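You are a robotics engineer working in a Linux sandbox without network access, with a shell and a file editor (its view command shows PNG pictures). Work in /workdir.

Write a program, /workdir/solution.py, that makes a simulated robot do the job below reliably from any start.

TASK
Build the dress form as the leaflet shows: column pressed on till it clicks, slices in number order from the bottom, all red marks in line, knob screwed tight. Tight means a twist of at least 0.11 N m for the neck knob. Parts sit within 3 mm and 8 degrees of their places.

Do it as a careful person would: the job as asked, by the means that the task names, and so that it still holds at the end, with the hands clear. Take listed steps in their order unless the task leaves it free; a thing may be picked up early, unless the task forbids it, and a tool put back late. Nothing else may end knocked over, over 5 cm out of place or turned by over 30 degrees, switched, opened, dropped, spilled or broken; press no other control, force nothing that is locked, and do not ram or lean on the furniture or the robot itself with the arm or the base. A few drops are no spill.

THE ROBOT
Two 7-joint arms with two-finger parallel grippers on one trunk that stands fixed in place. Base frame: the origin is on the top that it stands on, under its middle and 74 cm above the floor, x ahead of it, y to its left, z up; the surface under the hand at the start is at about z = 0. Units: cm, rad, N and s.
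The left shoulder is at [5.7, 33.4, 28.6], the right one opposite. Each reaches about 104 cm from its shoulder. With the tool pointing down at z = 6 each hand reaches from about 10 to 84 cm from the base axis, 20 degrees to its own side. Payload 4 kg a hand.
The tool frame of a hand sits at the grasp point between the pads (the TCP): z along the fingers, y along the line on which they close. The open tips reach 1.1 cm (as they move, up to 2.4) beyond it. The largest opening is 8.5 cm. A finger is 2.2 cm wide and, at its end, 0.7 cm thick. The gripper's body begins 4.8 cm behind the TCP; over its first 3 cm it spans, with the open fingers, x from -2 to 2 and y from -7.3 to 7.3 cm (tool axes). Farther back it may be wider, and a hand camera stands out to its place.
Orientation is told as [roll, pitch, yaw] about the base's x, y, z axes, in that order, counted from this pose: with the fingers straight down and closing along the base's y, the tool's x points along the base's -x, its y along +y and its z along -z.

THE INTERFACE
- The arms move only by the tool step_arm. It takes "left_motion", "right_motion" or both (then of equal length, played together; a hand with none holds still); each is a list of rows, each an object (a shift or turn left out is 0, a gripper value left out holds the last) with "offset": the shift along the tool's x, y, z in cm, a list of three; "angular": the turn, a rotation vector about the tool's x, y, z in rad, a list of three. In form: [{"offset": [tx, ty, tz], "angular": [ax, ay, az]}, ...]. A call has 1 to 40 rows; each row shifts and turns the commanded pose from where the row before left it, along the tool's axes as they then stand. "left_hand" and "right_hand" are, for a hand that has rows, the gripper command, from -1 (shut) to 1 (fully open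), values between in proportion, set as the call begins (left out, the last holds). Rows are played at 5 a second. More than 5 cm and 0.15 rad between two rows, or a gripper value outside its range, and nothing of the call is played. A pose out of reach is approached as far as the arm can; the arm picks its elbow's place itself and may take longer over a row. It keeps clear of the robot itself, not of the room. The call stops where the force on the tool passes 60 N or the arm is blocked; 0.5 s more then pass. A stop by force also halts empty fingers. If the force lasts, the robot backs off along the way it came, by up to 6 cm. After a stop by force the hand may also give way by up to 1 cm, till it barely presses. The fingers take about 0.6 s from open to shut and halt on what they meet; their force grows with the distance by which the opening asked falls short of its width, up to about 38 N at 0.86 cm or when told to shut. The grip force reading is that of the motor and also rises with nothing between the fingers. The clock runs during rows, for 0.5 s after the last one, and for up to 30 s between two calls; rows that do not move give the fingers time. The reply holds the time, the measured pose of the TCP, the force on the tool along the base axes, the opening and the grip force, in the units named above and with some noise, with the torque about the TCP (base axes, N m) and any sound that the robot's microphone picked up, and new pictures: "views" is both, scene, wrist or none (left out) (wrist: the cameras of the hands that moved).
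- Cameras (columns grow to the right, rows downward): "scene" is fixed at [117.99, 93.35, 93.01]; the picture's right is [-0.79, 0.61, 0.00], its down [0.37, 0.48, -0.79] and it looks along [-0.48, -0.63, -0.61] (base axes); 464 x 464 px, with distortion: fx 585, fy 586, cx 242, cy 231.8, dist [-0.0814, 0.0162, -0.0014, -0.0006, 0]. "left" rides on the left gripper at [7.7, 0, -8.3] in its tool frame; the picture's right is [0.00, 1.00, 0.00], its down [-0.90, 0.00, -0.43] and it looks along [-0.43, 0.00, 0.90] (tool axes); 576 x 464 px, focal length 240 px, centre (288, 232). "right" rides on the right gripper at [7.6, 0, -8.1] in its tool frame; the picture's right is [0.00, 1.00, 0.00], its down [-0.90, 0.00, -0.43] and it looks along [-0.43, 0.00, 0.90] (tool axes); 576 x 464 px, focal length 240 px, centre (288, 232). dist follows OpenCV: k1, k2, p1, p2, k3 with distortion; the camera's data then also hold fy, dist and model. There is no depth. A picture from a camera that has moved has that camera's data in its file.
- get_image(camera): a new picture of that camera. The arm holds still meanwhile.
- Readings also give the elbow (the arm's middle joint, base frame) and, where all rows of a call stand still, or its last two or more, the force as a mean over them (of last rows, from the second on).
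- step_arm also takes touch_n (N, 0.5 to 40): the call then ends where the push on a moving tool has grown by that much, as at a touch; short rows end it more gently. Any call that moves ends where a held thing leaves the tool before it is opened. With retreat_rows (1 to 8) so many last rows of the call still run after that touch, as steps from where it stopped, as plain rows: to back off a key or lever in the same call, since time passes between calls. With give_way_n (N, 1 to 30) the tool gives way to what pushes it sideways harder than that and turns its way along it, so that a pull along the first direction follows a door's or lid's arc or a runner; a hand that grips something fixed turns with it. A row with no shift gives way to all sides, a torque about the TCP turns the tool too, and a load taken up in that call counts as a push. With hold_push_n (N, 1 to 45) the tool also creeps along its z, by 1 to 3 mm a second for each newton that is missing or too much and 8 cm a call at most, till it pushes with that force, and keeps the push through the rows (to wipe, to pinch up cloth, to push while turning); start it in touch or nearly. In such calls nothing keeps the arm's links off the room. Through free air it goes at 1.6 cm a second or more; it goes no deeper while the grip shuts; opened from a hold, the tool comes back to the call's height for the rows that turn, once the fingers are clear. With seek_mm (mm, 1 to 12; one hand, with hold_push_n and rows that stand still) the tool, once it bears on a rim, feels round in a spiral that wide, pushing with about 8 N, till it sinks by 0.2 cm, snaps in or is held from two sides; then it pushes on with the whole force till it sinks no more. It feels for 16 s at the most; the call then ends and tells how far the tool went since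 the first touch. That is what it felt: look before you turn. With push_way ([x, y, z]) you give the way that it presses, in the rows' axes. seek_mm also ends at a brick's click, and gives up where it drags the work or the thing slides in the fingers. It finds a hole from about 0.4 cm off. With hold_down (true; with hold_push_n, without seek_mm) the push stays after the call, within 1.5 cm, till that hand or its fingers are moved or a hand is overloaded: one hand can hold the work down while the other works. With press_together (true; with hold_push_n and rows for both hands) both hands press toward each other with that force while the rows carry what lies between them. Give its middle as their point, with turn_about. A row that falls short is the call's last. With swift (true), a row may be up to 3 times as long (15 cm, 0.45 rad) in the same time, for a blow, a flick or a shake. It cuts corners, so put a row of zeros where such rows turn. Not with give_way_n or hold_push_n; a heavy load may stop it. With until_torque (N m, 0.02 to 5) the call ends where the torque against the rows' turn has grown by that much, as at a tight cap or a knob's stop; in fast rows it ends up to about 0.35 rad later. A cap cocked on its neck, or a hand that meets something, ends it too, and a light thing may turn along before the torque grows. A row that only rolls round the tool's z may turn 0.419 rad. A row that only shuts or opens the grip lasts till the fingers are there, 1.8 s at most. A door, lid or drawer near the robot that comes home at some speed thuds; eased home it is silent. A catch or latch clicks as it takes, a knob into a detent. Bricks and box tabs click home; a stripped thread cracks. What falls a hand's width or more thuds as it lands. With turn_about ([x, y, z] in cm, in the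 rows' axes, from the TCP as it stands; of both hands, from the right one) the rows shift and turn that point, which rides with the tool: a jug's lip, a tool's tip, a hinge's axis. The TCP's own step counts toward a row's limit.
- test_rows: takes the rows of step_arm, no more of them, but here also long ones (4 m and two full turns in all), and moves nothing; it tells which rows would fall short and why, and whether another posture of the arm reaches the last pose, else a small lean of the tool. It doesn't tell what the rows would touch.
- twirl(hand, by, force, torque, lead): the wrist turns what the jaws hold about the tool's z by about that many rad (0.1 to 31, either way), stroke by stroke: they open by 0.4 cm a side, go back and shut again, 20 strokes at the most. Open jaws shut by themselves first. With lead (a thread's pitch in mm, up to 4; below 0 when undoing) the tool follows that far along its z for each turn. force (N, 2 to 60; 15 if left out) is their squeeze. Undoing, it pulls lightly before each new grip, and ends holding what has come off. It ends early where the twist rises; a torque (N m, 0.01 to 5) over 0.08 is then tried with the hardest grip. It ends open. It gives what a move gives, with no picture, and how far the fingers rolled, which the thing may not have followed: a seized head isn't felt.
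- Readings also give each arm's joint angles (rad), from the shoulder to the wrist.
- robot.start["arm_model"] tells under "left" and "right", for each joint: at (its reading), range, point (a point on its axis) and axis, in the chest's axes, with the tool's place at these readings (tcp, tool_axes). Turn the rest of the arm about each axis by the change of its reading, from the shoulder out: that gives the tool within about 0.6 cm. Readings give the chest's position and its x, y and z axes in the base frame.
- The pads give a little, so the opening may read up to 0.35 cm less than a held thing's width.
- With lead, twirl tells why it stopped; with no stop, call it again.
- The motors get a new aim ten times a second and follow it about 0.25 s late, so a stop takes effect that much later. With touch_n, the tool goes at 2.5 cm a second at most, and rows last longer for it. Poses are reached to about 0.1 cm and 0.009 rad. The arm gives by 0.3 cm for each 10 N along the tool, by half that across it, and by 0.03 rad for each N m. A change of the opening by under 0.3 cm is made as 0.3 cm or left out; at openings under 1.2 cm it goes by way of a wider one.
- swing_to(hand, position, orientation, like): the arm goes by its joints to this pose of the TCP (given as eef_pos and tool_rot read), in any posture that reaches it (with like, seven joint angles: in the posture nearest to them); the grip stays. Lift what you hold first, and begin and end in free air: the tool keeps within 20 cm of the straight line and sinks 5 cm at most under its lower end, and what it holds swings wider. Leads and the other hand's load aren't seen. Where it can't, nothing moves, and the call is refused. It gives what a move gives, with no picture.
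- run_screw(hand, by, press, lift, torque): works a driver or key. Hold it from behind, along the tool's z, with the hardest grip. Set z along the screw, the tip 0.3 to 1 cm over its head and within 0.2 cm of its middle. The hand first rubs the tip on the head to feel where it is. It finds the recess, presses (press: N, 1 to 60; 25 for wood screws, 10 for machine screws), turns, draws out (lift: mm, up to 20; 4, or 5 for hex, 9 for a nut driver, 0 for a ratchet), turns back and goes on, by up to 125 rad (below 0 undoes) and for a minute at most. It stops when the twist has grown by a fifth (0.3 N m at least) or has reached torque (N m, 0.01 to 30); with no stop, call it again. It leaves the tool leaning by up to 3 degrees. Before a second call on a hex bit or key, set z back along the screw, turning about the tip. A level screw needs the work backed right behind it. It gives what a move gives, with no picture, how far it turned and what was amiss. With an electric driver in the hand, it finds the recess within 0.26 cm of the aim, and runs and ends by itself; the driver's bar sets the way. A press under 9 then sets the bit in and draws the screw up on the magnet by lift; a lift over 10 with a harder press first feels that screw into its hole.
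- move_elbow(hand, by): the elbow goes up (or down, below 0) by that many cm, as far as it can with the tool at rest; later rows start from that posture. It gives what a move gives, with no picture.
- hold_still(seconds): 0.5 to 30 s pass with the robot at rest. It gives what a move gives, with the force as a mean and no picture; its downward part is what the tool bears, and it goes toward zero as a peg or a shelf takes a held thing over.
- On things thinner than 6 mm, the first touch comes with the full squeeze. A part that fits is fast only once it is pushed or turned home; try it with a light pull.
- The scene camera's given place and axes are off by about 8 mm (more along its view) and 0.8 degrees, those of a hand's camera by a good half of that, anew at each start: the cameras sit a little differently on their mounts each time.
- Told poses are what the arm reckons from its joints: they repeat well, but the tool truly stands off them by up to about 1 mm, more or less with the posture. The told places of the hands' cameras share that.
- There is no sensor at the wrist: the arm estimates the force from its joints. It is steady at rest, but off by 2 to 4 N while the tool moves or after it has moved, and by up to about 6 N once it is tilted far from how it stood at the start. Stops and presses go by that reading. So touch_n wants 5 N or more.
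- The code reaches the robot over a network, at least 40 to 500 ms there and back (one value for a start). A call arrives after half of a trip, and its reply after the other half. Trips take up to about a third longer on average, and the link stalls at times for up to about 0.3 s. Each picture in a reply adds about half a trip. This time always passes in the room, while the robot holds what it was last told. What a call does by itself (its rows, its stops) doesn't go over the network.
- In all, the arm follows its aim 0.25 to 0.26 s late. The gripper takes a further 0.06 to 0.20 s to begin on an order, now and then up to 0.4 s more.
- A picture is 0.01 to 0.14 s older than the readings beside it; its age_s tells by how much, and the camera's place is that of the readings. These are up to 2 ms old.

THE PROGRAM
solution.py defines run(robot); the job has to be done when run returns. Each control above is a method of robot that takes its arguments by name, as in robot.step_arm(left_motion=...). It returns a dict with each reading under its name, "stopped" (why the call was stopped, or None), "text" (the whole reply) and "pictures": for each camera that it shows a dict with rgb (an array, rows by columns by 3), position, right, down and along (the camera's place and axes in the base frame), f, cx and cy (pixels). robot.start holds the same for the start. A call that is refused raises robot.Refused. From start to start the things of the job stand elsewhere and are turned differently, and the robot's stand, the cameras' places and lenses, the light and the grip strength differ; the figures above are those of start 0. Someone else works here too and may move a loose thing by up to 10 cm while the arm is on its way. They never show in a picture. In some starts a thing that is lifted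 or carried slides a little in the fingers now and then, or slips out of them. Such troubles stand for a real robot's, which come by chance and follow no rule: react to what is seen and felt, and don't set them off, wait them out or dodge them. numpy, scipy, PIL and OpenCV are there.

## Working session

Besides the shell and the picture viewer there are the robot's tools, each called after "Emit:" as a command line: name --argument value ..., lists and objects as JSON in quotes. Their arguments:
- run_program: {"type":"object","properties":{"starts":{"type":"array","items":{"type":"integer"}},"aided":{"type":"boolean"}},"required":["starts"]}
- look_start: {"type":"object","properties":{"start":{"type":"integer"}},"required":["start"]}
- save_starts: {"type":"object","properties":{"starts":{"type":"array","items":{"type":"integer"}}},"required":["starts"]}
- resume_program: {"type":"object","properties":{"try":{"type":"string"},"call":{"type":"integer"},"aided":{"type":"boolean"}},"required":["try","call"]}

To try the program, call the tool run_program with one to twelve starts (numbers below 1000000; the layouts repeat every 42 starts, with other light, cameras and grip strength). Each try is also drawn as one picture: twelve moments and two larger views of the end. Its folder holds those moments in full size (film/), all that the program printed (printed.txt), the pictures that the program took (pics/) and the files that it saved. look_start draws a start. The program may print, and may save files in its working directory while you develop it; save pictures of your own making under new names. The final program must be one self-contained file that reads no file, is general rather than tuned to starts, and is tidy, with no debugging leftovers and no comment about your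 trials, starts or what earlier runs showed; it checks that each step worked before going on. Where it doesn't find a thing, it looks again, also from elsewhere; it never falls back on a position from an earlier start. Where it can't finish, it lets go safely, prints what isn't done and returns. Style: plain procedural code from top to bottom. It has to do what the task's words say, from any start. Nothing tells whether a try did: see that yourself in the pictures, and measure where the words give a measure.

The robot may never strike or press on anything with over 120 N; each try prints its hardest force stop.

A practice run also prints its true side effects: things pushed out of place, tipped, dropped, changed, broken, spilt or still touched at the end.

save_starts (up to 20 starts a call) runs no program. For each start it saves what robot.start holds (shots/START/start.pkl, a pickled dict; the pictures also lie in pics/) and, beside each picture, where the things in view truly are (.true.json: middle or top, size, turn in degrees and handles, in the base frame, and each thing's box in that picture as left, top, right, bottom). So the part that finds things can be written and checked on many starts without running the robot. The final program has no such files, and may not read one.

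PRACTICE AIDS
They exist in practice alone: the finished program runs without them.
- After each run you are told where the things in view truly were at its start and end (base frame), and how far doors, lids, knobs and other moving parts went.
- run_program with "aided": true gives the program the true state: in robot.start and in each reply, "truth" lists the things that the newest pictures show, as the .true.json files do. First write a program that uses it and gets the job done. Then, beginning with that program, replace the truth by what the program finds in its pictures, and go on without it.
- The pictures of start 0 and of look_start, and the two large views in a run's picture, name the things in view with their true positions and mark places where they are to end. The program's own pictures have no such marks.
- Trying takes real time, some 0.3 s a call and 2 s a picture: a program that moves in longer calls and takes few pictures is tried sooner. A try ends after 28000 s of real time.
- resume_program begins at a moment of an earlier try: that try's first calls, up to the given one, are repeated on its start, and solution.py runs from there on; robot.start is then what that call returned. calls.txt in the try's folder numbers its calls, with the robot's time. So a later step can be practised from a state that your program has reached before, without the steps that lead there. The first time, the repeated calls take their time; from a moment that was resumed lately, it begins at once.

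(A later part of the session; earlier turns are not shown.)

Emit:
run_program --starts '[0,5,3,7]' --aided true

```text
start 0: the program ran to its end; ended at 1010 s after 492 calls; force stops 1, the hardest at 60 N; side effects: none; picture: runs/011_start0/film.png
truly, at the start (base frame, cm): form foot middle [51.5, 7.0, 2.7], turned 90.0 degrees; form slice middle [48.9, 19.2, 2.2], turned 84.0 degrees; form slice middle [39.0, -5.2, 2.2], turned 97.0 degrees; form slice middle [57.0, -14.7, 2.2], turned 175.0 degrees; form slice middle [39.2, 36.6, 2.2], turned -45.0 degrees; form slice middle [59.2, -27.1, 2.2], turned 141.0 degrees; form slice middle [53.9, 48.7, 1.9], turned 1.0 degrees; form slice middle [56.2, 28.5, 2.2], turned 80.0 degrees; form slice middle [42.9, -31.9, 2.2], turned -156.0 degrees; form slice middle [57.3, 18.0, 2.2], turned -91.0 degrees; form slice middle [39.6, -16.6, 2.2], turned 94.0 degrees; form slice middle [49.1, -5.2, 2.2], turned 84.0 degrees; form slice middle [64.8, 36.6, 1.9], turned -97.0 degrees; form slice middle [38.9, 22.7, 2.2], turned 67.0 degrees; form slice middle [48.9, -16.6, 3.4], turned 90.0 degrees; form neck middle [55.7, -36.2, 1.1], turned -22.0 degrees
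truly, at the end (base frame, cm): form foot middle [51.5, 7.0, 2.7], turned 90.0 degrees; form slice middle [51.4, 7.0, 8.2], turned 88.0 degrees; form slice middle [51.3, 7.0, 9.4], turned 86.0 degrees; form slice middle [51.4, 7.0, 10.6], turned 85.0 degrees; form slice middle [51.5, 7.0, 11.8], turned 83.0 degrees; form slice middle [51.6, 7.0, 13.0], turned 82.0 degrees; form slice middle [51.6, 7.0, 14.2], turned 82.0 degrees; form slice middle [51.6, 7.0, 15.4], turned 81.0 degrees; form slice middle [51.7, 7.0, 16.6], turned 81.0 degrees; form slice middle [51.9, 6.9, 17.8], turned 80.0 degrees; form slice middle [52.0, 6.9, 19.0], turned 79.0 degrees; form slice middle [51.7, 6.9, 20.2], turned 78.0 degrees; form slice middle [51.5, 7.0, 21.4], turned 77.0 degrees; form slice middle [51.5, 7.0, 22.6], turned 75.0 degrees; form slice middle [51.5, 7.0, 25.0], turned 73.0 degrees; form neck middle [51.6, 7.0, 25.1], turned -31.0 degrees
6 pick neck right [56.13 -35.07 1.17 yaw -59.0 tilt 91.3] 0.06 0.77 slant 0.7 open 2.0
 712.8    shut 2.4 2.4 38.0 [-0.71 -0.15  0.5 ] [0.5, 0.0, -2.4]
 720.5    in hand [-0.65 -0.52 -0.66] [ -7.61 -16.97   6.67] 0.8
 723.5 put down neck [48.96 -8.85 1.20 yaw 120.0 tilt 0.0] None [-1.09 -0.05  0.47] [0.6, 1.3, -2.4]
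 732.7 confirm neck neck 0.88
 738.4 pick neck right [48.74 -8.73 1.22 yaw -45.9 tilt 0.5] 0.07 0.88 slant 0.0 open 2.0
 743.8    shut 2.32 2.4 38.1 [-1.67 -0.14  0.98] [-0.3, 1.1, -1.2]
 748.5    in hand [ 0.37 -1.22  0.37] [-15.49  60.93  -9.56] 0.73
 748.5    stack slice 14 [51.51 7.48 22.89 yaw 89.8 tilt 0.0] [ 0.09 -0.09 -0.1 ] 0.95
 753.3    steer 1 [-0.68 -0.24 -0.65] [-2.47  4.22 -3.5 ]
 757.5    down [-0.28 -0.34  0.05] False [0.2, 0.1, 1.8] stops so far: 1, the hardest at 60 N
 762.8    placed [51.40 7.36 23.79 yaw -88.6 tilt 0.5] [-1.07 -1.18 -3.05] 0.75
 769.3 confirm collar collar 0.78
 773.8 pick collar right [37.70 7.20 2.15 yaw -0.3 tilt 0.3] 0.05 0.84 slant 0.0 open 2.0
 778.7    shut 2.57 2.66 38.0 [-0.34  0.39 -0.16] [1.3, 0.4, -1.3]
 784.3    in hand [-0.74 -1.1   0.78] [  2.23 -20.2   -6.04] 0.75
 784.3    stack neck [51.42 7.35 24.11 yaw -89.4 tilt 0.2] [-0.84 -1.33  0.08] 0.77
 786.9    steer 0 [-0.21 -0.03 -0.84] [ 0.14  1.   -1.5 ]
 789.1    down [ 0.09  0.07 -0.54] False [-0.1, 0.0, -0.4] stops so far: 1, the hardest at 60 N
 794.6    placed [51.47 7.35 26.03 yaw 1.8 tilt 0.7] [ 0.52 -0.02 -0.72] 0.85
 803.8 confirm knob knob 0.91
 807.9 pick knob left [43.79 46.33 1.16 yaw 84.9 tilt 0.1] 0.01 0.95 slant 0.0 open 2.0
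 812.9    shut 2.48 2.48 37.6 [ 0.15 -0.36 -1.34] [-1.2, -0.4, 0.8]
 819.5    in hand [-0.61  0.93  0.39] [ -7.71 -27.2   23.81] 0.85
 819.5    stack collar [51.63 7.17 26.09 yaw 0.7 tilt 0.2] [ 2.06 -1.79 -0.06] 0.79
 821.9    steer 0 [ 0.25  0.25 -1.05] [ 0.47  1.91 -2.95]
 823.7    down [ 1.25 -0.05  5.35] True [-2.0, 0.1, 2.2] stops so far: 1, the hardest at 60 N / stopped in row 6 (lef
 889.0    twirl [ 1.95 -0.85  8.15] [-0.9, -0.4, -1.7] stops so far: 1, the hardest at 60 N / fingers rolled: 17.977 / strokes: 6
 960.8    twirl [0.65 0.45 8.95] [-0.6, -1.2, -1.0] stops so far: 1, the hardest at 60 N / fingers rolled: 15.708 / strokes: 6
 999.6    twirl [2.15 0.85 9.15] [-1.9, -0.8, -0.7] stops so far: 1, the hardest at 60 N / fingers rolled: 5.288 / strokes: 4 / stopped: the twist at the wrist rose to the torque asked for
1009.3    placed [51.66 6.94 26.36 yaw 89.4 tilt 1.1] [ 0.31 -2.3  -0.96] 0.94

start 5: the program ran to its end; ended at 398 s after 225 calls; force stops 0; side effects: none; picture: runs/011_start5/film.png
truly, at the start (base frame, cm): form foot middle [56.5, 2.0, 2.7], turned 90.0 degrees; form slice middle [53.9, 14.2, 2.2], turned 84.0 degrees; form slice middle [44.1, -6.7, 2.2], turned 22.0 degrees; form slice middle [66.7, -23.8, 2.2], turned 109.0 degrees; form slice middle [38.1, 29.3, 1.9], turned -104.0 degrees; form slice middle [66.3, -12.2, 2.2], turned -10.0 degrees; form slice middle [46.0, 34.0, 2.2], turned 88.0 degrees; form slice middle [51.3, 25.7, 2.2], turned 154.0 degrees; form slice middle [56.3, -34.5, 2.2], turned -166.0 degrees; form slice middle [62.1, 14.1, 2.2], turned 64.0 degrees; form slice middle [44.6, -21.6, 2.2], turned 94.0 degrees; form slice middle [54.1, -10.2, 2.2], turned 84.0 degrees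; form slice middle [66.8, 35.6, 2.2], turned 150.0 degrees; form slice middle [44.1, 14.2, 2.2], turned 87.0 degrees; form slice middle [52.4, -20.1, 3.4], turned 102.0 degrees; form neck middle [49.2, -33.8, 2.2], turned -136.0 degrees
truly, at the end (base frame, cm): form foot middle [56.5, 2.0, 2.7], turned 90.0 degrees; form slice middle [56.4, 2.0, 8.3], turned 90.0 degrees; form slice middle [56.4, 2.0, 9.4], turned 90.0 degrees; form slice middle [56.5, 2.0, 10.6], turned 90.0 degrees; form slice middle [56.6, 2.0, 11.8], turned 89.0 degrees; form slice middle [56.7, 2.0, 13.0], turned 90.0 degrees; form slice middle [56.7, 2.1, 14.2], turned 90.0 degrees; form slice middle [56.7, 2.0, 15.4], turned 90.0 degrees; form slice middle [63.8, -33.6, 2.2], turned -166.0 degrees; form slice middle [62.1, 14.1, 2.2], turned 65.0 degrees; form slice middle [44.6, -21.6, 2.2], turned 94.0 degrees; form slice middle [54.2, -10.2, 2.2], turned 84.0 degrees; form slice middle [66.8, 35.6, 2.2], turned 151.0 degrees; form slice middle [44.1, 14.2, 2.2], turned 87.0 degrees; form slice middle [52.4, -20.1, 3.4], turned 102.0 degrees; form neck middle [49.2, -33.8, 2.2], turned -136.0 degrees
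  3.06 -1.46] 0.87
 240.1    stack slice 2 [56.69 1.98 8.47 yaw 89.9 tilt 0.2] [ 1.63 -0.48 -0.29] 0.96
 242.7    steer 0 [-0.02 -0.16  0.46] [2.06 1.57 2.97]
 244.6    down [ 0.08 -0.16  0.06] False [0.2, 0.9, 1.4] 
 250.0    placed [56.68 1.93 9.71 yaw 90.1 tilt 0.3] [-0.11 -0.58  0.06] 0.96
 259.0 pick slice 4 right [38.68 29.36 0.96 yaw -103.2 tilt 22.9] 0.03 0.93 slant 0.12 open 1.2
 264.4    shut 4.84 4.83 31.9 [0.51 0.32 1.09] [0.0, 0.4, 0.6]
 272.5    in hand [-0.71  0.48 -0.66] [-25.93  -3.14 -12.59] 0.78
 272.5    stack slice 3 [56.73 2.02 9.72 yaw 90.0 tilt 0.1] [0.43 0.34 0.15] 0.89
 278.6    steer 1 [0.04 0.02 1.39] [0.41 1.1  0.13]
 280.5    down [ 0.64 -0.08 -0.01] False [-1.0, 0.7, 1.8] 
 286.1    placed [56.81 2.01 10.85 yaw 89.8 tilt 0.5] [ 0.76 -0.12 -0.55] 0.95
 293.8 pick slice 5 right [66.41 -12.14 1.19 yaw -10.1 tilt 0.4] 0.02 0.95 slant 0.0 open 1.2
 298.9    shut 4.37 4.32 32.3 [1.71 1.06 0.99] [-0.8, 0.1, 1.5]
 305.1    in hand [-0.52 -0.76  0.83] [-0.21 -1.29 -6.79] 0.88
 305.1    stack slice 4 [56.75 1.94 10.91 yaw 89.6 tilt 0.1] [ 0.25 -0.73  0.08] 0.88
 309.9    steer 1 [-0.5   0.98  0.94] [1.24 0.26 1.99]
 311.8    down [-0.3   0.08 -0.16] False [-0.5, -0.6, 1.6] 
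 317.6    placed [56.65 1.90 12.74 yaw 90.2 tilt 1.7] [-1.   -0.44  6.37] 0.79
 330.9 pick slice 6 left [45.89 33.94 1.22 yaw 88.3 tilt 0.4] 0.14 0.94 slant 0.0 open 1.2
 335.7    shut 3.97 3.92 32.8 [-0.67 -0.4   0.86] [0.6, 0.0, 1.0]
 340.5    in hand [0.72 0.74 0.08] [ 3.05  5.11 -1.77] 0.67
 340.5    stack slice 5 [56.65 1.90 12.13 yaw 90.0 tilt 0.1] [-1.01 -0.48  0.31] 0.74
 343.0    steer 0 [-0.3   0.38 -0.03] [-1.51 -0.66 -3.  ]
 344.9    down [-0.6   0.08  0.27] False [1.6, -0.7, 0.6] 
 350.4    placed [56.65 1.93 13.76 yaw 88.5 tilt 0.4] [-0.05  0.37  4.63] 0.77
 356.8 pick slice 7 left [51.34 25.54 1.20 yaw 154.2 tilt 0.3] 0.03 0.93 slant 0.0 open 1.2
 361.8    shut 4.28 4.29 32.9 [-0.16  0.25  1.32] [2.1, -0.3, 0.4]
 366.9    in hand [-0.5   0.13  0.43] [-2.91 -1.7   0.73] 0.77
 366.9    stack slice 6 [56.58 2.00 13.30 yaw 89.7 tilt 0.2] [-0.73  1.08 -0.04] 0.9
 370.5    steer 1 [ 0.45 -0.03  0.66] [0.13 1.4  3.52]
 372.4    down [-0.25  0.07 -0.44] False [1.8, 2.0, 1.2] 
 378.0    placed [56.53 2.07 14.68 yaw 91.6 tilt 0.2] [-0.47  0.68  1.81] 0.84
 385.7 confirm slice 8 None 0.0
 387.9 confirm slice 8 None 0.0
 390.2 confirm slice 8 None 0.0
 392.6 confirm slice 8 None 0.0
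 394.9 confirm slice 8 None 0.0
 397.2 confirm slice 8 None 0.0
not done slice 8

start 3: the program ran to its end; ended at 1096 s after 479 calls; force stops 0; side effects: none; picture: runs/011_start3/film.png
truly, at the start (base frame, cm): form foot middle [56.5, 12.0, 2.7], turned 90.0 degrees; form slice middle [53.9, 24.2, 2.2], turned 84.0 degrees; form slice middle [44.0, -0.2, 2.2], turned 97.0 degrees; form slice middle [63.7, -11.6, 2.2], turned 87.0 degrees; form slice middle [39.4, 38.3, 2.2], turned -150.0 degrees; form slice middle [64.8, -2.5, 2.2], turned 27.0 degrees; form slice middle [59.4, 48.9, 2.2], turned 138.0 degrees; form slice middle [54.1, 35.6, 2.2], turned 97.0 degrees; form slice middle [52.6, -29.4, 2.1], turned 134.0 degrees; form slice middle [66.4, 24.2, 2.2], turned -89.0 degrees; form slice middle [69.7, -21.6, 1.9], turned 82.0 degrees; form slice middle [54.1, -0.2, 2.2], turned 84.0 degrees; form slice middle [67.4, 37.6, 2.2], turned -174.0 degrees; form slice middle [42.1, 19.6, 2.2], turned -93.0 degrees; form slice middle [52.1, -20.4, 3.4], turned 162.0 degrees; form neck middle [61.8, -26.8, 2.2], turned -41.0 degrees
truly, at the end (base frame, cm): form foot middle [56.5, 12.0, 2.7], turned 90.0 degrees; form slice middle [56.4, 12.0, 8.2], turned 88.0 degrees; form slice middle [56.3, 12.0, 9.4], turned 86.0 degrees; form slice middle [56.4, 12.0, 10.6], turned 84.0 degrees; form slice middle [56.5, 12.0, 11.8], turned 83.0 degrees; form slice middle [56.6, 12.0, 13.0], turned 82.0 degrees; form slice middle [56.6, 12.0, 14.2], turned 81.0 degrees; form slice middle [56.6, 12.0, 15.4], turned 81.0 degrees; form slice middle [56.7, 12.0, 16.6], turned 80.0 degrees; form slice middle [56.9, 11.9, 17.8], turned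 79.0 degrees; form slice middle [56.9, 11.9, 19.0], turned 78.0 degrees; form slice middle [56.7, 12.0, 20.2], turned 77.0 degrees; form slice middle [56.5, 12.0, 21.4], turned 76.0 degrees; form slice middle [56.4, 12.0, 22.6], turned 74.0 degrees; form slice middle [56.5, 12.0, 25.0], turned 73.0 degrees; form neck middle [56.5, 12.0, 25.1], turned -117.0 degrees
pen 1.2
 759.7    shut 3.24 3.23 44.8 [ 0.55 -0.89  0.4 ] [1.0, 0.9, 1.0]
 766.7    in hand [0.95 1.58 1.11] [ 10.01 -10.58   1.77] 0.7
 766.7    stack slice 13 [56.49 11.62 21.68 yaw 91.3 tilt 0.0] [ 0.1  -0.42 -0.17] 0.79
 772.7    steer 1 [-0.1  -0.03 -0.17] [-3.94  2.17 -4.46]
 774.8    down [ 0.8   0.07 -0.57] False [2.2, 0.8, 3.6] 
 781.0    placed [56.52 11.70 22.85 yaw 91.1 tilt 0.3] [ 0.31  0.77 -0.52] 0.97
 789.0 swing left [-0.93  0.46 -0.74  1.28  0.3   1.51  1.76] [-0.48  0.36 -0.    1.31 -0.01  1.47  2.02]
 796.0 confirm neck neck 0.91
 800.8 pick neck right [61.91 -26.95 1.20 yaw -81.0 tilt 0.1] 0.01 0.72 slant 0.15 open 2.0
 808.1    shut 2.28 2.4 44.6 [-0.85  0.84 -0.54] [0.0, -0.2, 1.5]
 814.2    in hand [0.16 0.34 1.26] [ 13.45  24.96 -12.61] 0.59
 814.2    stack slice 14 [56.69 11.69 22.91 yaw 91.0 tilt 0.2] [2.   0.66 0.1 ] 0.95
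 820.7    steer 1 [-0.27  0.88 -0.62] [4.   0.13 1.44]
 825.3    down [ 0.73  0.78 -0.82] False [0.3, -1.4, 3.0] 
 831.9    placed [56.70 11.76 24.13 yaw -133.9 tilt 0.9] [0.03 0.68 0.35] 0.61
 838.4 confirm collar collar 0.76
 843.1 pick collar right [42.94 11.96 2.14 yaw -0.1 tilt 0.2] 0.03 0.89 slant 0.15 open 2.0
 848.9    shut 2.6 2.66 44.7 [ 0.71  0.62 -0.49] [-0.8, -0.9, 1.2]
 855.2    in hand [0.53 1.11 0.32] [ 17.59 -10.32  -6.65] 0.67
 855.2    stack neck [56.65 11.77 24.12 yaw -134.0 tilt 0.0] [-0.4   0.78  0.18] 0.53
 860.0    steer 1 [ 0.02  0.44 -1.76] [4.66 2.87 5.81]
 862.4    down [ 0.92  0.14 -0.06] False [-0.7, 0.1, 3.8] 
 868.9    placed [56.72 11.77 26.13 yaw 2.2 tilt 0.9] [0.73 0.02 0.33] 0.88
 878.7 confirm knob knob 0.9
 883.1 pick knob left [44.61 49.53 1.18 yaw -91.2 tilt 0.4] 0.01 0.89 slant 0.0 open 2.0
 889.2    shut 2.4 2.48 45.0 [ 0.5  -0.64 -0.43] [0.0, -1.5, -0.3]
 895.2    in hand [0.04 0.28 0.3 ] [-6.29 14.39 -4.46] 0.79
 895.2    stack collar [56.55 11.79 26.11 yaw 0.1 tilt 0.1] [-1.03  0.23  0.13] 0.82
 899.7    steer 1 [ 0.3  -0.09 -0.26] [ 1.06 -3.63  6.66]
 902.0    down [ 0.9  -0.39  5.44] True [0.7, 0.2, 0.3] stopped in row 6 (left hand): the force on the tool changed 
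 962.8    twirl [-1.5   0.31  6.24] [1.0, 1.0, -1.1] fingers rolled: 14.312 / strokes: 6
1034.8    twirl [-0.1   3.21  5.34] [0.9, 0.0, -0.1] fingers rolled: 15.882 / strokes: 6
1088.6    twirl [-0.9   4.31  4.24] [1.9, 0.1, 0.3] fingers rolled: 8.43 / strokes: 5 / stopped: the twist at the wrist rose to the torque asked for
1094.8    placed [56.46 11.87 26.31 yaw -90.7 tilt 1.2] [-0.89  0.75 -1.54] 0.94

start 7: the program ran to its end; ended at 411 s after 225 calls; force stops 0; side effects: none; picture: runs/011_start7/film.png
truly, at the start (base frame, cm): form foot middle [51.5, 7.0, 2.7], turned 90.0 degrees; form slice middle [50.7, 19.0, 2.2], turned 174.0 degrees; form slice middle [39.3, -6.8, 2.2], turned -176.0 degrees; form slice middle [64.7, -16.1, 2.0], turned -115.0 degrees; form slice middle [33.3, 37.7, 1.9], turned 90.0 degrees; form slice middle [64.6, -0.3, 1.9], turned -109.0 degrees; form slice middle [41.1, 40.6, 2.2], turned 142.0 degrees; form slice middle [41.0, 31.8, 2.2], turned 14.0 degrees; form slice middle [49.8, -33.5, 2.2], turned -167.0 degrees; form slice middle [59.2, 19.2, 2.2], turned 90.0 degrees; form slice middle [39.6, -26.6, 2.2], turned -76.0 degrees; form slice middle [51.2, -8.6, 2.2], turned 138.0 degrees; form slice middle [60.3, 34.0, 2.2], turned 171.0 degrees; form slice middle [38.8, 14.1, 2.2], turned -146.0 degrees; form slice middle [48.3, -17.8, 3.4], turned -152.0 degrees; form neck middle [61.6, -31.4, 2.2], turned -75.0 degrees
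truly, at the end (base frame, cm): form foot middle [51.5, 7.0, 2.7], turned 90.0 degrees; form slice middle [51.4, 7.0, 8.2], turned 90.0 degrees; form slice middle [51.4, 7.0, 9.4], turned 90.0 degrees; form slice middle [51.5, 7.0, 10.6], turned 90.0 degrees; form slice middle [51.7, 7.0, 11.8], turned 90.0 degrees; form slice middle [51.7, 6.9, 13.0], turned 90.0 degrees; form slice middle [51.7, 6.9, 14.2], turned 90.0 degrees; form slice middle [42.5, 25.6, 2.2], turned 8.0 degrees; form slice middle [49.8, -33.5, 2.2], turned -167.0 degrees; form slice middle [59.2, 19.2, 2.2], turned 90.0 degrees; form slice middle [39.6, -26.6, 2.2], turned -75.0 degrees; form slice middle [51.2, -8.6, 2.2], turned 138.0 degrees; form slice middle [60.3, 34.0, 2.2], turned 171.0 degrees; form slice middle [38.8, 14.1, 2.2], turned -146.0 degrees; form slice middle [48.3, -17.8, 3.4], turned -152.0 degrees; form neck middle [61.6, -31.4, 2.2], turned -75.0 degrees
.66] 0.85
 240.9    stack slice 1 [51.47 6.94 7.29 yaw 90.0 tilt 0.0] [-0.97 -0.27 -0.08] 0.95
 244.6    steer 0 [0.09 0.37 1.45] [-3.75  2.58 -0.2 ]
 246.4    down [0.79 0.57 1.05] False [1.4, 2.1, -2.2] 
 251.8    placed [51.51 6.97 8.47 yaw 90.1 tilt 0.5] [ 0.39  0.28 -0.26] 0.94
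 263.4 pick slice 3 right [64.33 -16.24 1.12 yaw -114.8 tilt 20.0] 0.13 0.92 slant 0.12 open 1.2
 268.2    shut 5.38 5.31 23.2 [0.56 0.75 1.58] [0.1, -0.4, -0.5]
 276.8    in hand [-1.99 -0.31  0.61] [  8.21 -12.88  -4.85] 0.87
 276.8    stack slice 2 [51.53 6.97 8.51 yaw 90.1 tilt 0.1] [0.6  0.3  0.11] 0.92
 280.0    steer 1 [ 0.03 -0.37  1.26] [-3.75 -1.88 -0.98]
 281.8    down [-0.07 -0.27  0.66] False [-0.1, 1.7, -2.3] 
 287.0    placed [51.52 6.99 9.74 yaw 90.5 tilt 0.5] [-0.05  0.13  0.39] 0.92
 296.4 pick slice 4 right [33.61 37.67 0.99 yaw 90.4 tilt 25.5] 0.05 0.92 slant 0.19 open 1.2
 301.7    shut 4.77 4.83 23.5 [-0.86 -0.2   1.71] [0.1, 0.7, -1.7]
 306.7    in hand [ 0.14 -1.18  0.27] [ 3.89  8.96 -2.99] 0.87
 306.7    stack slice 3 [51.54 6.98 9.72 yaw 90.3 tilt 0.0] [0.08 0.06 0.22] 0.93
 311.1    steer 1 [0.62 0.05 0.89] [-4.68  2.58  5.99]
 312.9    down [0.32 1.25 0.19] False [1.2, 0.3, -0.2] 
 318.1    placed [51.58 7.00 10.91 yaw 90.5 tilt 0.3] [0.43 0.22 0.13] 0.94
 331.3 pick slice 5 left [64.23 -0.27 1.08 yaw -109.0 tilt 26.5] 0.05 0.96 slant 0.3 open 1.2
 336.0    shut 6.78 6.78 23.6 [ 0.61  0.92 -0.32] [-0.4, 1.9, -0.2]
 343.6    in hand [ 1.91 -0.64  0.9 ] [ 6.15 47.63  8.55] 0.8
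 343.6    stack slice 4 [51.60 7.16 10.89 yaw 90.6 tilt 0.1] [ 0.63  1.81 -0.13] 0.87
 346.0    steer 0 [-0.01  0.27 -0.61] [ 3.38 -5.29 -3.48]
 347.8    down [ 0.39  0.27 -0.61] False [-0.2, 0.9, 4.3] 
 352.9    placed [51.63 7.17 12.03 yaw 90.3 tilt 0.5] [ 0.29  0.1  -0.69] 0.9
 368.5 pick slice 6 left [41.04 40.64 1.24 yaw 142.1 tilt 0.1] 0.04 0.93 slant 0.12 open 1.2
 373.0    shut 3.97 3.92 23.9 [0.06 1.73 0.31] [-0.1, 0.1, -0.8]
 378.4    in hand [0.72 1.   0.01] [  6.39 -84.96 -11.7 ] 0.63
 378.4    stack slice 5 [51.68 7.16 12.10 yaw 90.6 tilt 0.1] [ 0.78 -0.02 -0.  ] 0.78
 382.7    steer 1 [-0.47 -0.63 -1.19] [ 4.3  -4.48  3.16]
 384.5    down [-0.37 -0.73  1.31] False [-2.0, 2.2, 6.6] 
 390.1    placed [51.65 7.00 13.38 yaw 89.8 tilt 0.5] [-0.32 -1.58  0.78] 0.91
 400.0 confirm slice 7 None 0.0
 402.1 confirm slice 7 None 0.0
 404.2 confirm slice 7 None 0.0
 406.4 confirm slice 7 None 0.0
 408.5 confirm slice 7 None 0.0
 410.7 confirm slice 7 None 0.0
not done slice 7
```

```bash
cd /workdir; for s in 0 3 5 7; do echo == $s; grep -E 'survey|column|touch|press|seek|LOST|failed|missed|no glide' runs/011_start$s/printed.txt | cut -c1-260 | head -24; done; grep -n -m2 -B6 'stops so far' runs/011_start0/printed.txt | cut -c1-200; cat runs/011_start*/printed.txt | grep -E 'in hand' | awk '{print}' | cut -c10-80 | sort -k1,1 | head -0; tail -5 runs/011_start3/calls.txt; grep -n twirl runs/011_start3/calls.txt
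```

```text
== 0
  97.3 survey 12 [('column', 0.51), ('slice 1', 0.7), ('slice 11', 0.61), ('slice 12', 0.69), ('collar', 0.54)] [array([1.467, 0.015]), array([1.248, 0.014])]
 117.7 confirm column column 0.74
 130.7 pick column left [40.06 10.83 2.60 yaw 18.9 tilt 83.1] 0.26 0.68 slant 0.7 open 2.0
 145.0 put down column [58.97 -6.86 1.20 yaw 30.0 tilt 0.0] None [ 0.02 -0.04  0.1 ] [-0.3, 2.2, 3.8]
 156.7 confirm column column 0.74
 161.0 pick column left [58.85 -6.80 1.19 yaw -148.6 tilt 0.4] 0.11 0.72 slant 0.0 open 2.0
 183.3    seek [0.37 2.07 3.45] [-1.6, -0.9, 2.1] the left tool went since the first touch: [-0.01, 0.27, -0.77] / stopped in row 10 (left hand): it sank and bears again, or is held from two sides; the commanded pose is now the measured one
 194.1    touch [0.79 0.55 2.1 ] [-1.1, -0.8, 1.5] stopped in row 5 (left hand): the force on the tool changed by as much as was asked; the commanded pose now lies on the row's line, as far along as the tool got
 197.2    press [0.89 0.15 1.  ] [-2.7, 3.0, 20.3] heard: snap
 218.3    stack column [51.58 7.02 2.83 yaw 90.0 tilt 0.1] [ 0.22 -0.22  0.32] 0.55
 583.0    pick failed None [ 3.38 -0.25  7.46]
 598.5    pick failed None [ 2.91 -0.02  5.99]
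== 3
  82.1 survey 12 [('foot', 0.7), ('slice 9', 0.66), ('slice 13', 0.66), ('neck', 0.64), ('collar', 0.6)] [array([0.587, 0.012]), array([0.155, 0.01 ])]
 109.4 confirm column column 0.78
 115.6 pick column left [57.54 31.67 2.68 yaw 177.6 tilt 84.0] 0.1 0.77 slant 1.57 open 2.0
 131.8 put down column [47.88 -8.08 2.69 yaw -175.1 tilt 84.3] None [ 1.69 -0.67  1.5 ] [1.7, -0.1, 1.4]
 141.0 confirm column column 0.74
 145.0 pick column left [48.17 -8.33 2.65 yaw -121.5 tilt 83.8] 0.03 0.73 slant 1.57 open 2.0
 160.1 put down column [47.92 -7.67 2.69 yaw -128.2 tilt 84.3] None [-0.33 -0.21 -0.64] [1.4, 0.0, 0.1]
 169.7 confirm column column 0.68
 183.1 pick column right [47.99 -7.61 2.67 yaw 51.3 tilt 84.1] 0.14 0.67 slant 0.85 open 2.0
 199.1 put down column [50.11 -8.10 1.20 yaw -30.0 tilt 0.0] None [-0.51  0.89  1.83] [-2.4, -0.4, 5.2]
 209.7 confirm column column 0.75
 215.3 pick column right [50.24 -8.08 1.24 yaw 150.5 tilt 0.8] 0.08 0.74 slant 0.0 open 2.0
 238.5    seek [-0.1  -0.41  0.03] [-0.3, 0.5, 1.7] the right tool went since the first touch: [-0.04, -0.05, -1.19] / heard: snap / stopped in row 10 (right hand): it sank and bears again, or is held from two sides; the commanded pose is now the measured one
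 271.9    stack column [56.50 11.97 2.79 yaw 90.2 tilt 0.1] [-1.53 -0.28 -0.08] 0.53
== 5
  96.5 survey 12 [] [array([0.989, 0.009]), array([1.319, 0.012])]
 116.2 confirm column column 0.76
 120.4 pick column right [65.33 2.01 1.22 yaw 90.0 tilt 0.3] 0.02 0.78 slant 0.0 open 2.0
 147.6    touch [0.72 0.36 1.8 ] [-1.6, -0.9, 2.3] stopped in row 5 (right hand): the force on the tool changed by as much as was asked; the commanded pose now lies on the row's line, as far along as the tool got
 150.7    press [1.32 1.46 0.1 ] [-6.1, -3.5, 20.9] heard: snap
 171.5    stack column [56.55 1.99 2.81 yaw 90.1 tilt 0.2] [-0.8  -0.16  0.14] 0.57
== 7
  96.2 survey 12 [('collar', 0.68)] [array([0.455, 0.005]), array([0.583, 0.005])]
 112.7 confirm column column 0.81
 117.5 pick column right [38.11 -15.93 2.66 yaw -3.3 tilt 84.0] 0.12 0.62 slant 0.7 open 2.0
 131.1 put down column [59.03 -6.90 1.20 yaw -30.0 tilt 0.0] None [ 0.91 -0.42 -0.5 ] [1.2, 0.6, 1.2]
 139.3 confirm column column 0.72
 143.7 pick column right [59.08 -6.93 1.21 yaw 149.9 tilt 0.4] 0.03 0.73 slant 0.0 open 2.0
 176.1    touch [ 0.71 -0.4   1.8 ] [0.9, -0.8, 7.0] 
 179.1    press [ 1.31 -0.4   0.7 ] [-1.9, -4.0, 19.6] heard: snap
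 204.9    stack column [51.57 6.97 2.81 yaw 89.9 tilt 0.0] [-0.02 -0.21  0.09] 0.53
110- 598.5    pick failed None [ 2.91 -0.02  5.99]
111- 607.1 pick slice 12 left [64.89 36.61 0.85 yaw -92.6 tilt 22.5] 0.04 0.92 slant 0.15 open 1.2
112- 611.9    shut 4.59 4.54 37.8 [-0.09  0.07 -1.46] [-0.1, -1.5, 1.4]
113- 620.2    in hand [0.11 0.31 0.46] [5.47 2.81 1.4 ] 0.81
114- 620.2    stack slice 11 [51.60 7.34 19.28 yaw 90.3 tilt 0.0] [-0.06  0.05 -0.17] 0.88
115- 624.8    steer 1 [-0.69 -0.01 -1.46] [-4.46  0.69 -2.51]
116: 626.6    down [ 0.81  0.39 -0.76] False [-1.0, 0.4, 2.3] stops so far: 1, the hardest at 60 N
117- 632.2    placed [51.65 7.33 20.45 yaw 90.2 tilt 0.5] [ 0.51 -0.09 -0.48] 0.93
118- 645.5 pick slice 13 right [38.88 22.90 1.19 yaw 66.6 tilt 0.5] 0.29 0.87 slant 0.0 open 1.2
119- 650.4    shut 3.81 3.79 37.4 [ 0.71 -0.4  -0.8 ] [0.1, -0.5, -1.2]
120- 656.1    in hand [-0.18  0.31  0.9 ] [2.56 7.3  3.27] 0.84
121- 656.1    stack slice 12 [51.50 7.51 20.48 yaw 90.3 tilt 0.2] [-0.94  1.64 -0.21] 0.9
122- 659.7    steer 1 [-0.03 -0.23 -0.76] [ 1.52  1.16 -3.43]
123: 661.5    down [ 0.07 -0.03 -0.86] False [-0.8, 0.5, -1.5] stops so far: 1, the hardest at 60 N
475 1090.5 s step_arm
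476 1091.9 s step_arm
477 1093.0 s step_arm
478 1094.8 s step_arm
479 1095.2 s get_image
472:472 962.8 s twirl
473:473 1034.8 s twirl
474:474 1088.6 s twirl
```

View /workdir/runs/011_start3/film.png

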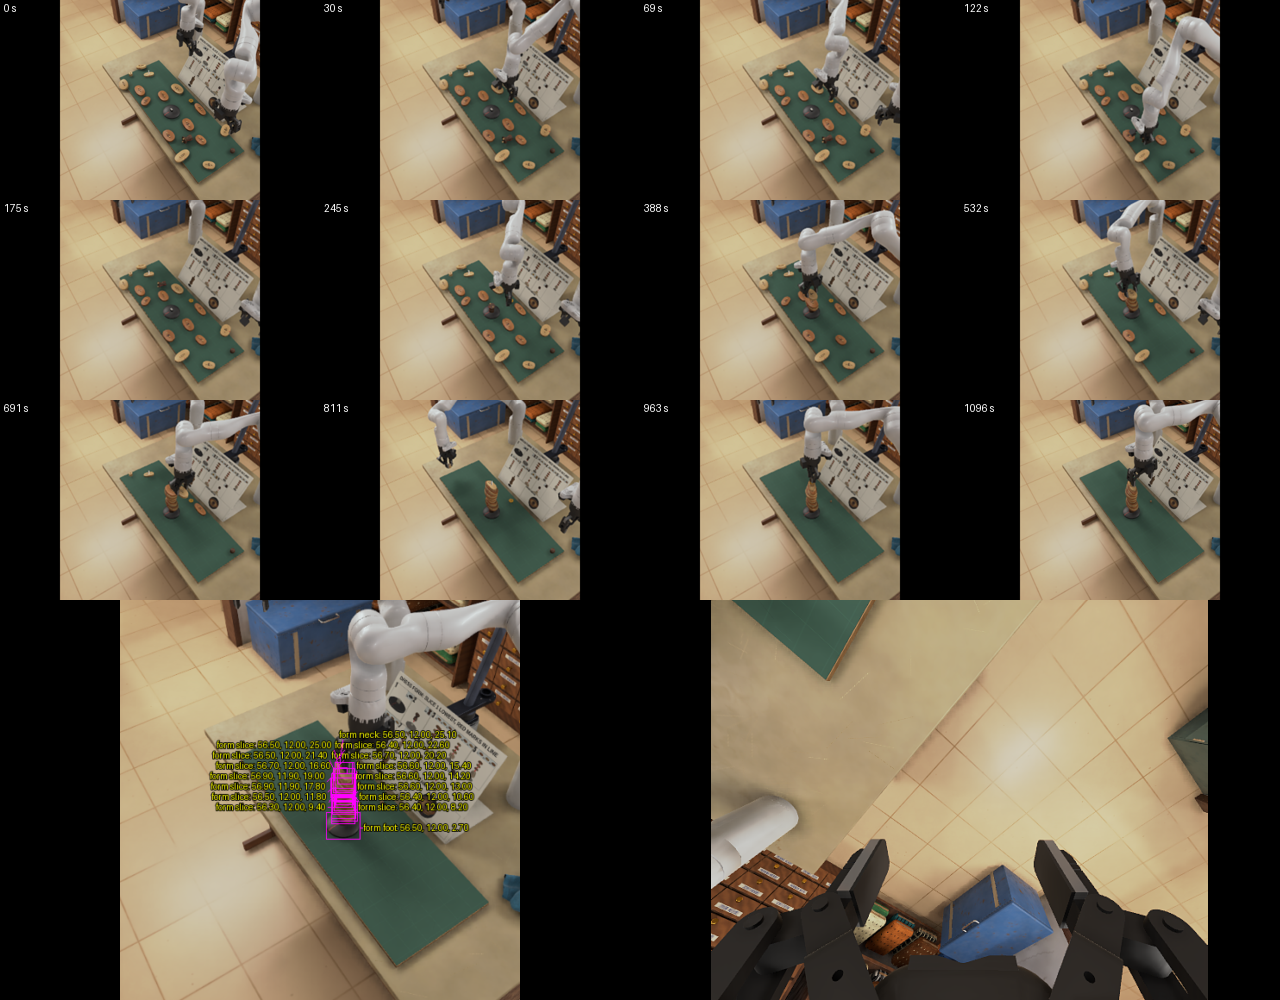

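```bash
cd /workdir; sed -n 103,112p runs/011_start0/printed.txt | cut -c1-200; ls -l --time-style=full-iso runs/011_start3/pics/*.png | awk '{print $7,$9}' | awk 'NR%8==1' | cut -c1-8,19- ; ls -l --time-style=full-iso runs/011_start*/printed.txt; awk '$2>570 && $2<612' runs/011_start0/calls.txt | tr '\n' ';'
```

```text
 562.0    down [0.45 0.07 0.15] False [-1.0, 0.1, 0.9] 
 567.3    placed [51.62 7.39 19.27 yaw 90.3 tilt 0.5] [ 0.2   0.56 -0.29] 0.92
 575.9 pick slice 12 left [64.37 36.68 1.04 yaw -97.0 tilt 25.9] 0.06 0.92 slant 0.15 open 1.2
 581.0    shut 0.57 4.54 36.0 [ 3.38 -0.05  7.36] [1.5, 0.5, 7.1]
 583.0    pick failed None [ 3.38 -0.25  7.46]
 591.9 pick slice 12 left [64.57 36.71 0.96 yaw -97.2 tilt 24.1] 0.06 0.92 slant 0.15 open 1.2
 596.9    shut 2.13 4.54 37.7 [ 2.91 -0.02  7.59] [0.3, -1.4, 1.5]
 598.5    pick failed None [ 2.91 -0.02  5.99]
 607.1 pick slice 12 left [64.89 36.61 0.85 yaw -92.6 tilt 22.5] 0.04 0.92 slant 0.15 open 1.2
 611.9    shut 4.59 4.54 37.8 [-0.09  0.07 -1.46] [-0.1, -1.5, 1.4]
00:00:00 runs/011_start3/pics/000_left.png
00:00:00 runs/011_start3/pics/018_left.png
00:00:00 runs/011_start3/pics/045_right.png
00:00:00 runs/011_start3/pics/085_left.png
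00:00:00 runs/011_start3/pics/129_right.png
00:00:00 runs/011_start3/pics/176_left.png
00:00:00 runs/011_start3/pics/220_left.png
00:00:00 runs/011_start3/pics/265_left.png
00:00:00 runs/011_start3/pics/302_right.png
00:00:00 runs/011_start3/pics/348_right.png
00:00:00 runs/011_start3/pics/392_left.png
00:00:00 runs/011_start3/pics/436_left.png
00:00:00 runs/011_start3/pics/481_right.png
00:00:00 runs/011_start3/pics/511_left.png
-rw-r--r-- 1 agent agent 12854 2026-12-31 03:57:26.156478365 +0000 runs/011_start0/printed.txt
-rw-r--r-- 1 agent agent 12166 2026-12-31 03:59:36.524483130 +0000 runs/011_start3/printed.txt
-rw-r--r-- 1 agent agent  5278 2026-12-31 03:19:14.120394593 +0000 runs/011_start5/printed.txt
-rw-r--r-- 1 agent agent  4891 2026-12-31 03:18:52.128393789 +0000 runs/011_start7/printed.txt
318 570.6 s step_arm;319 570.8 s get_image;320 573.0 s step_arm;321 573.2 s get_image;322 575.9 s step_arm;323 576.0 s get_image;324 577.2 s step_arm;325 579.3 s step_arm;326 581.0 s step_arm;327 583.0 s step_arm;328 584.5 s step_arm;329 586.7 s step_arm;330 586.9 s get_image;331 589.1 s step_arm;332 589.3 s get_image;333 591.9 s step_arm;334 592.1 s get_image;335 593.3 s step_arm;336 595.3 s step_arm;337 596.9 s step_arm;338 598.5 s step_arm;339 599.8 s step_arm;340 601.9 s step_arm;341 602.1 s get_image;342 604.3 s step_arm;343 604.5 s get_image;344 607.1 s step_arm;345 607.2 s get_image;346 608.4 s step_arm;347 610.5 s step_arm;348 611.9 s step_arm;
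```

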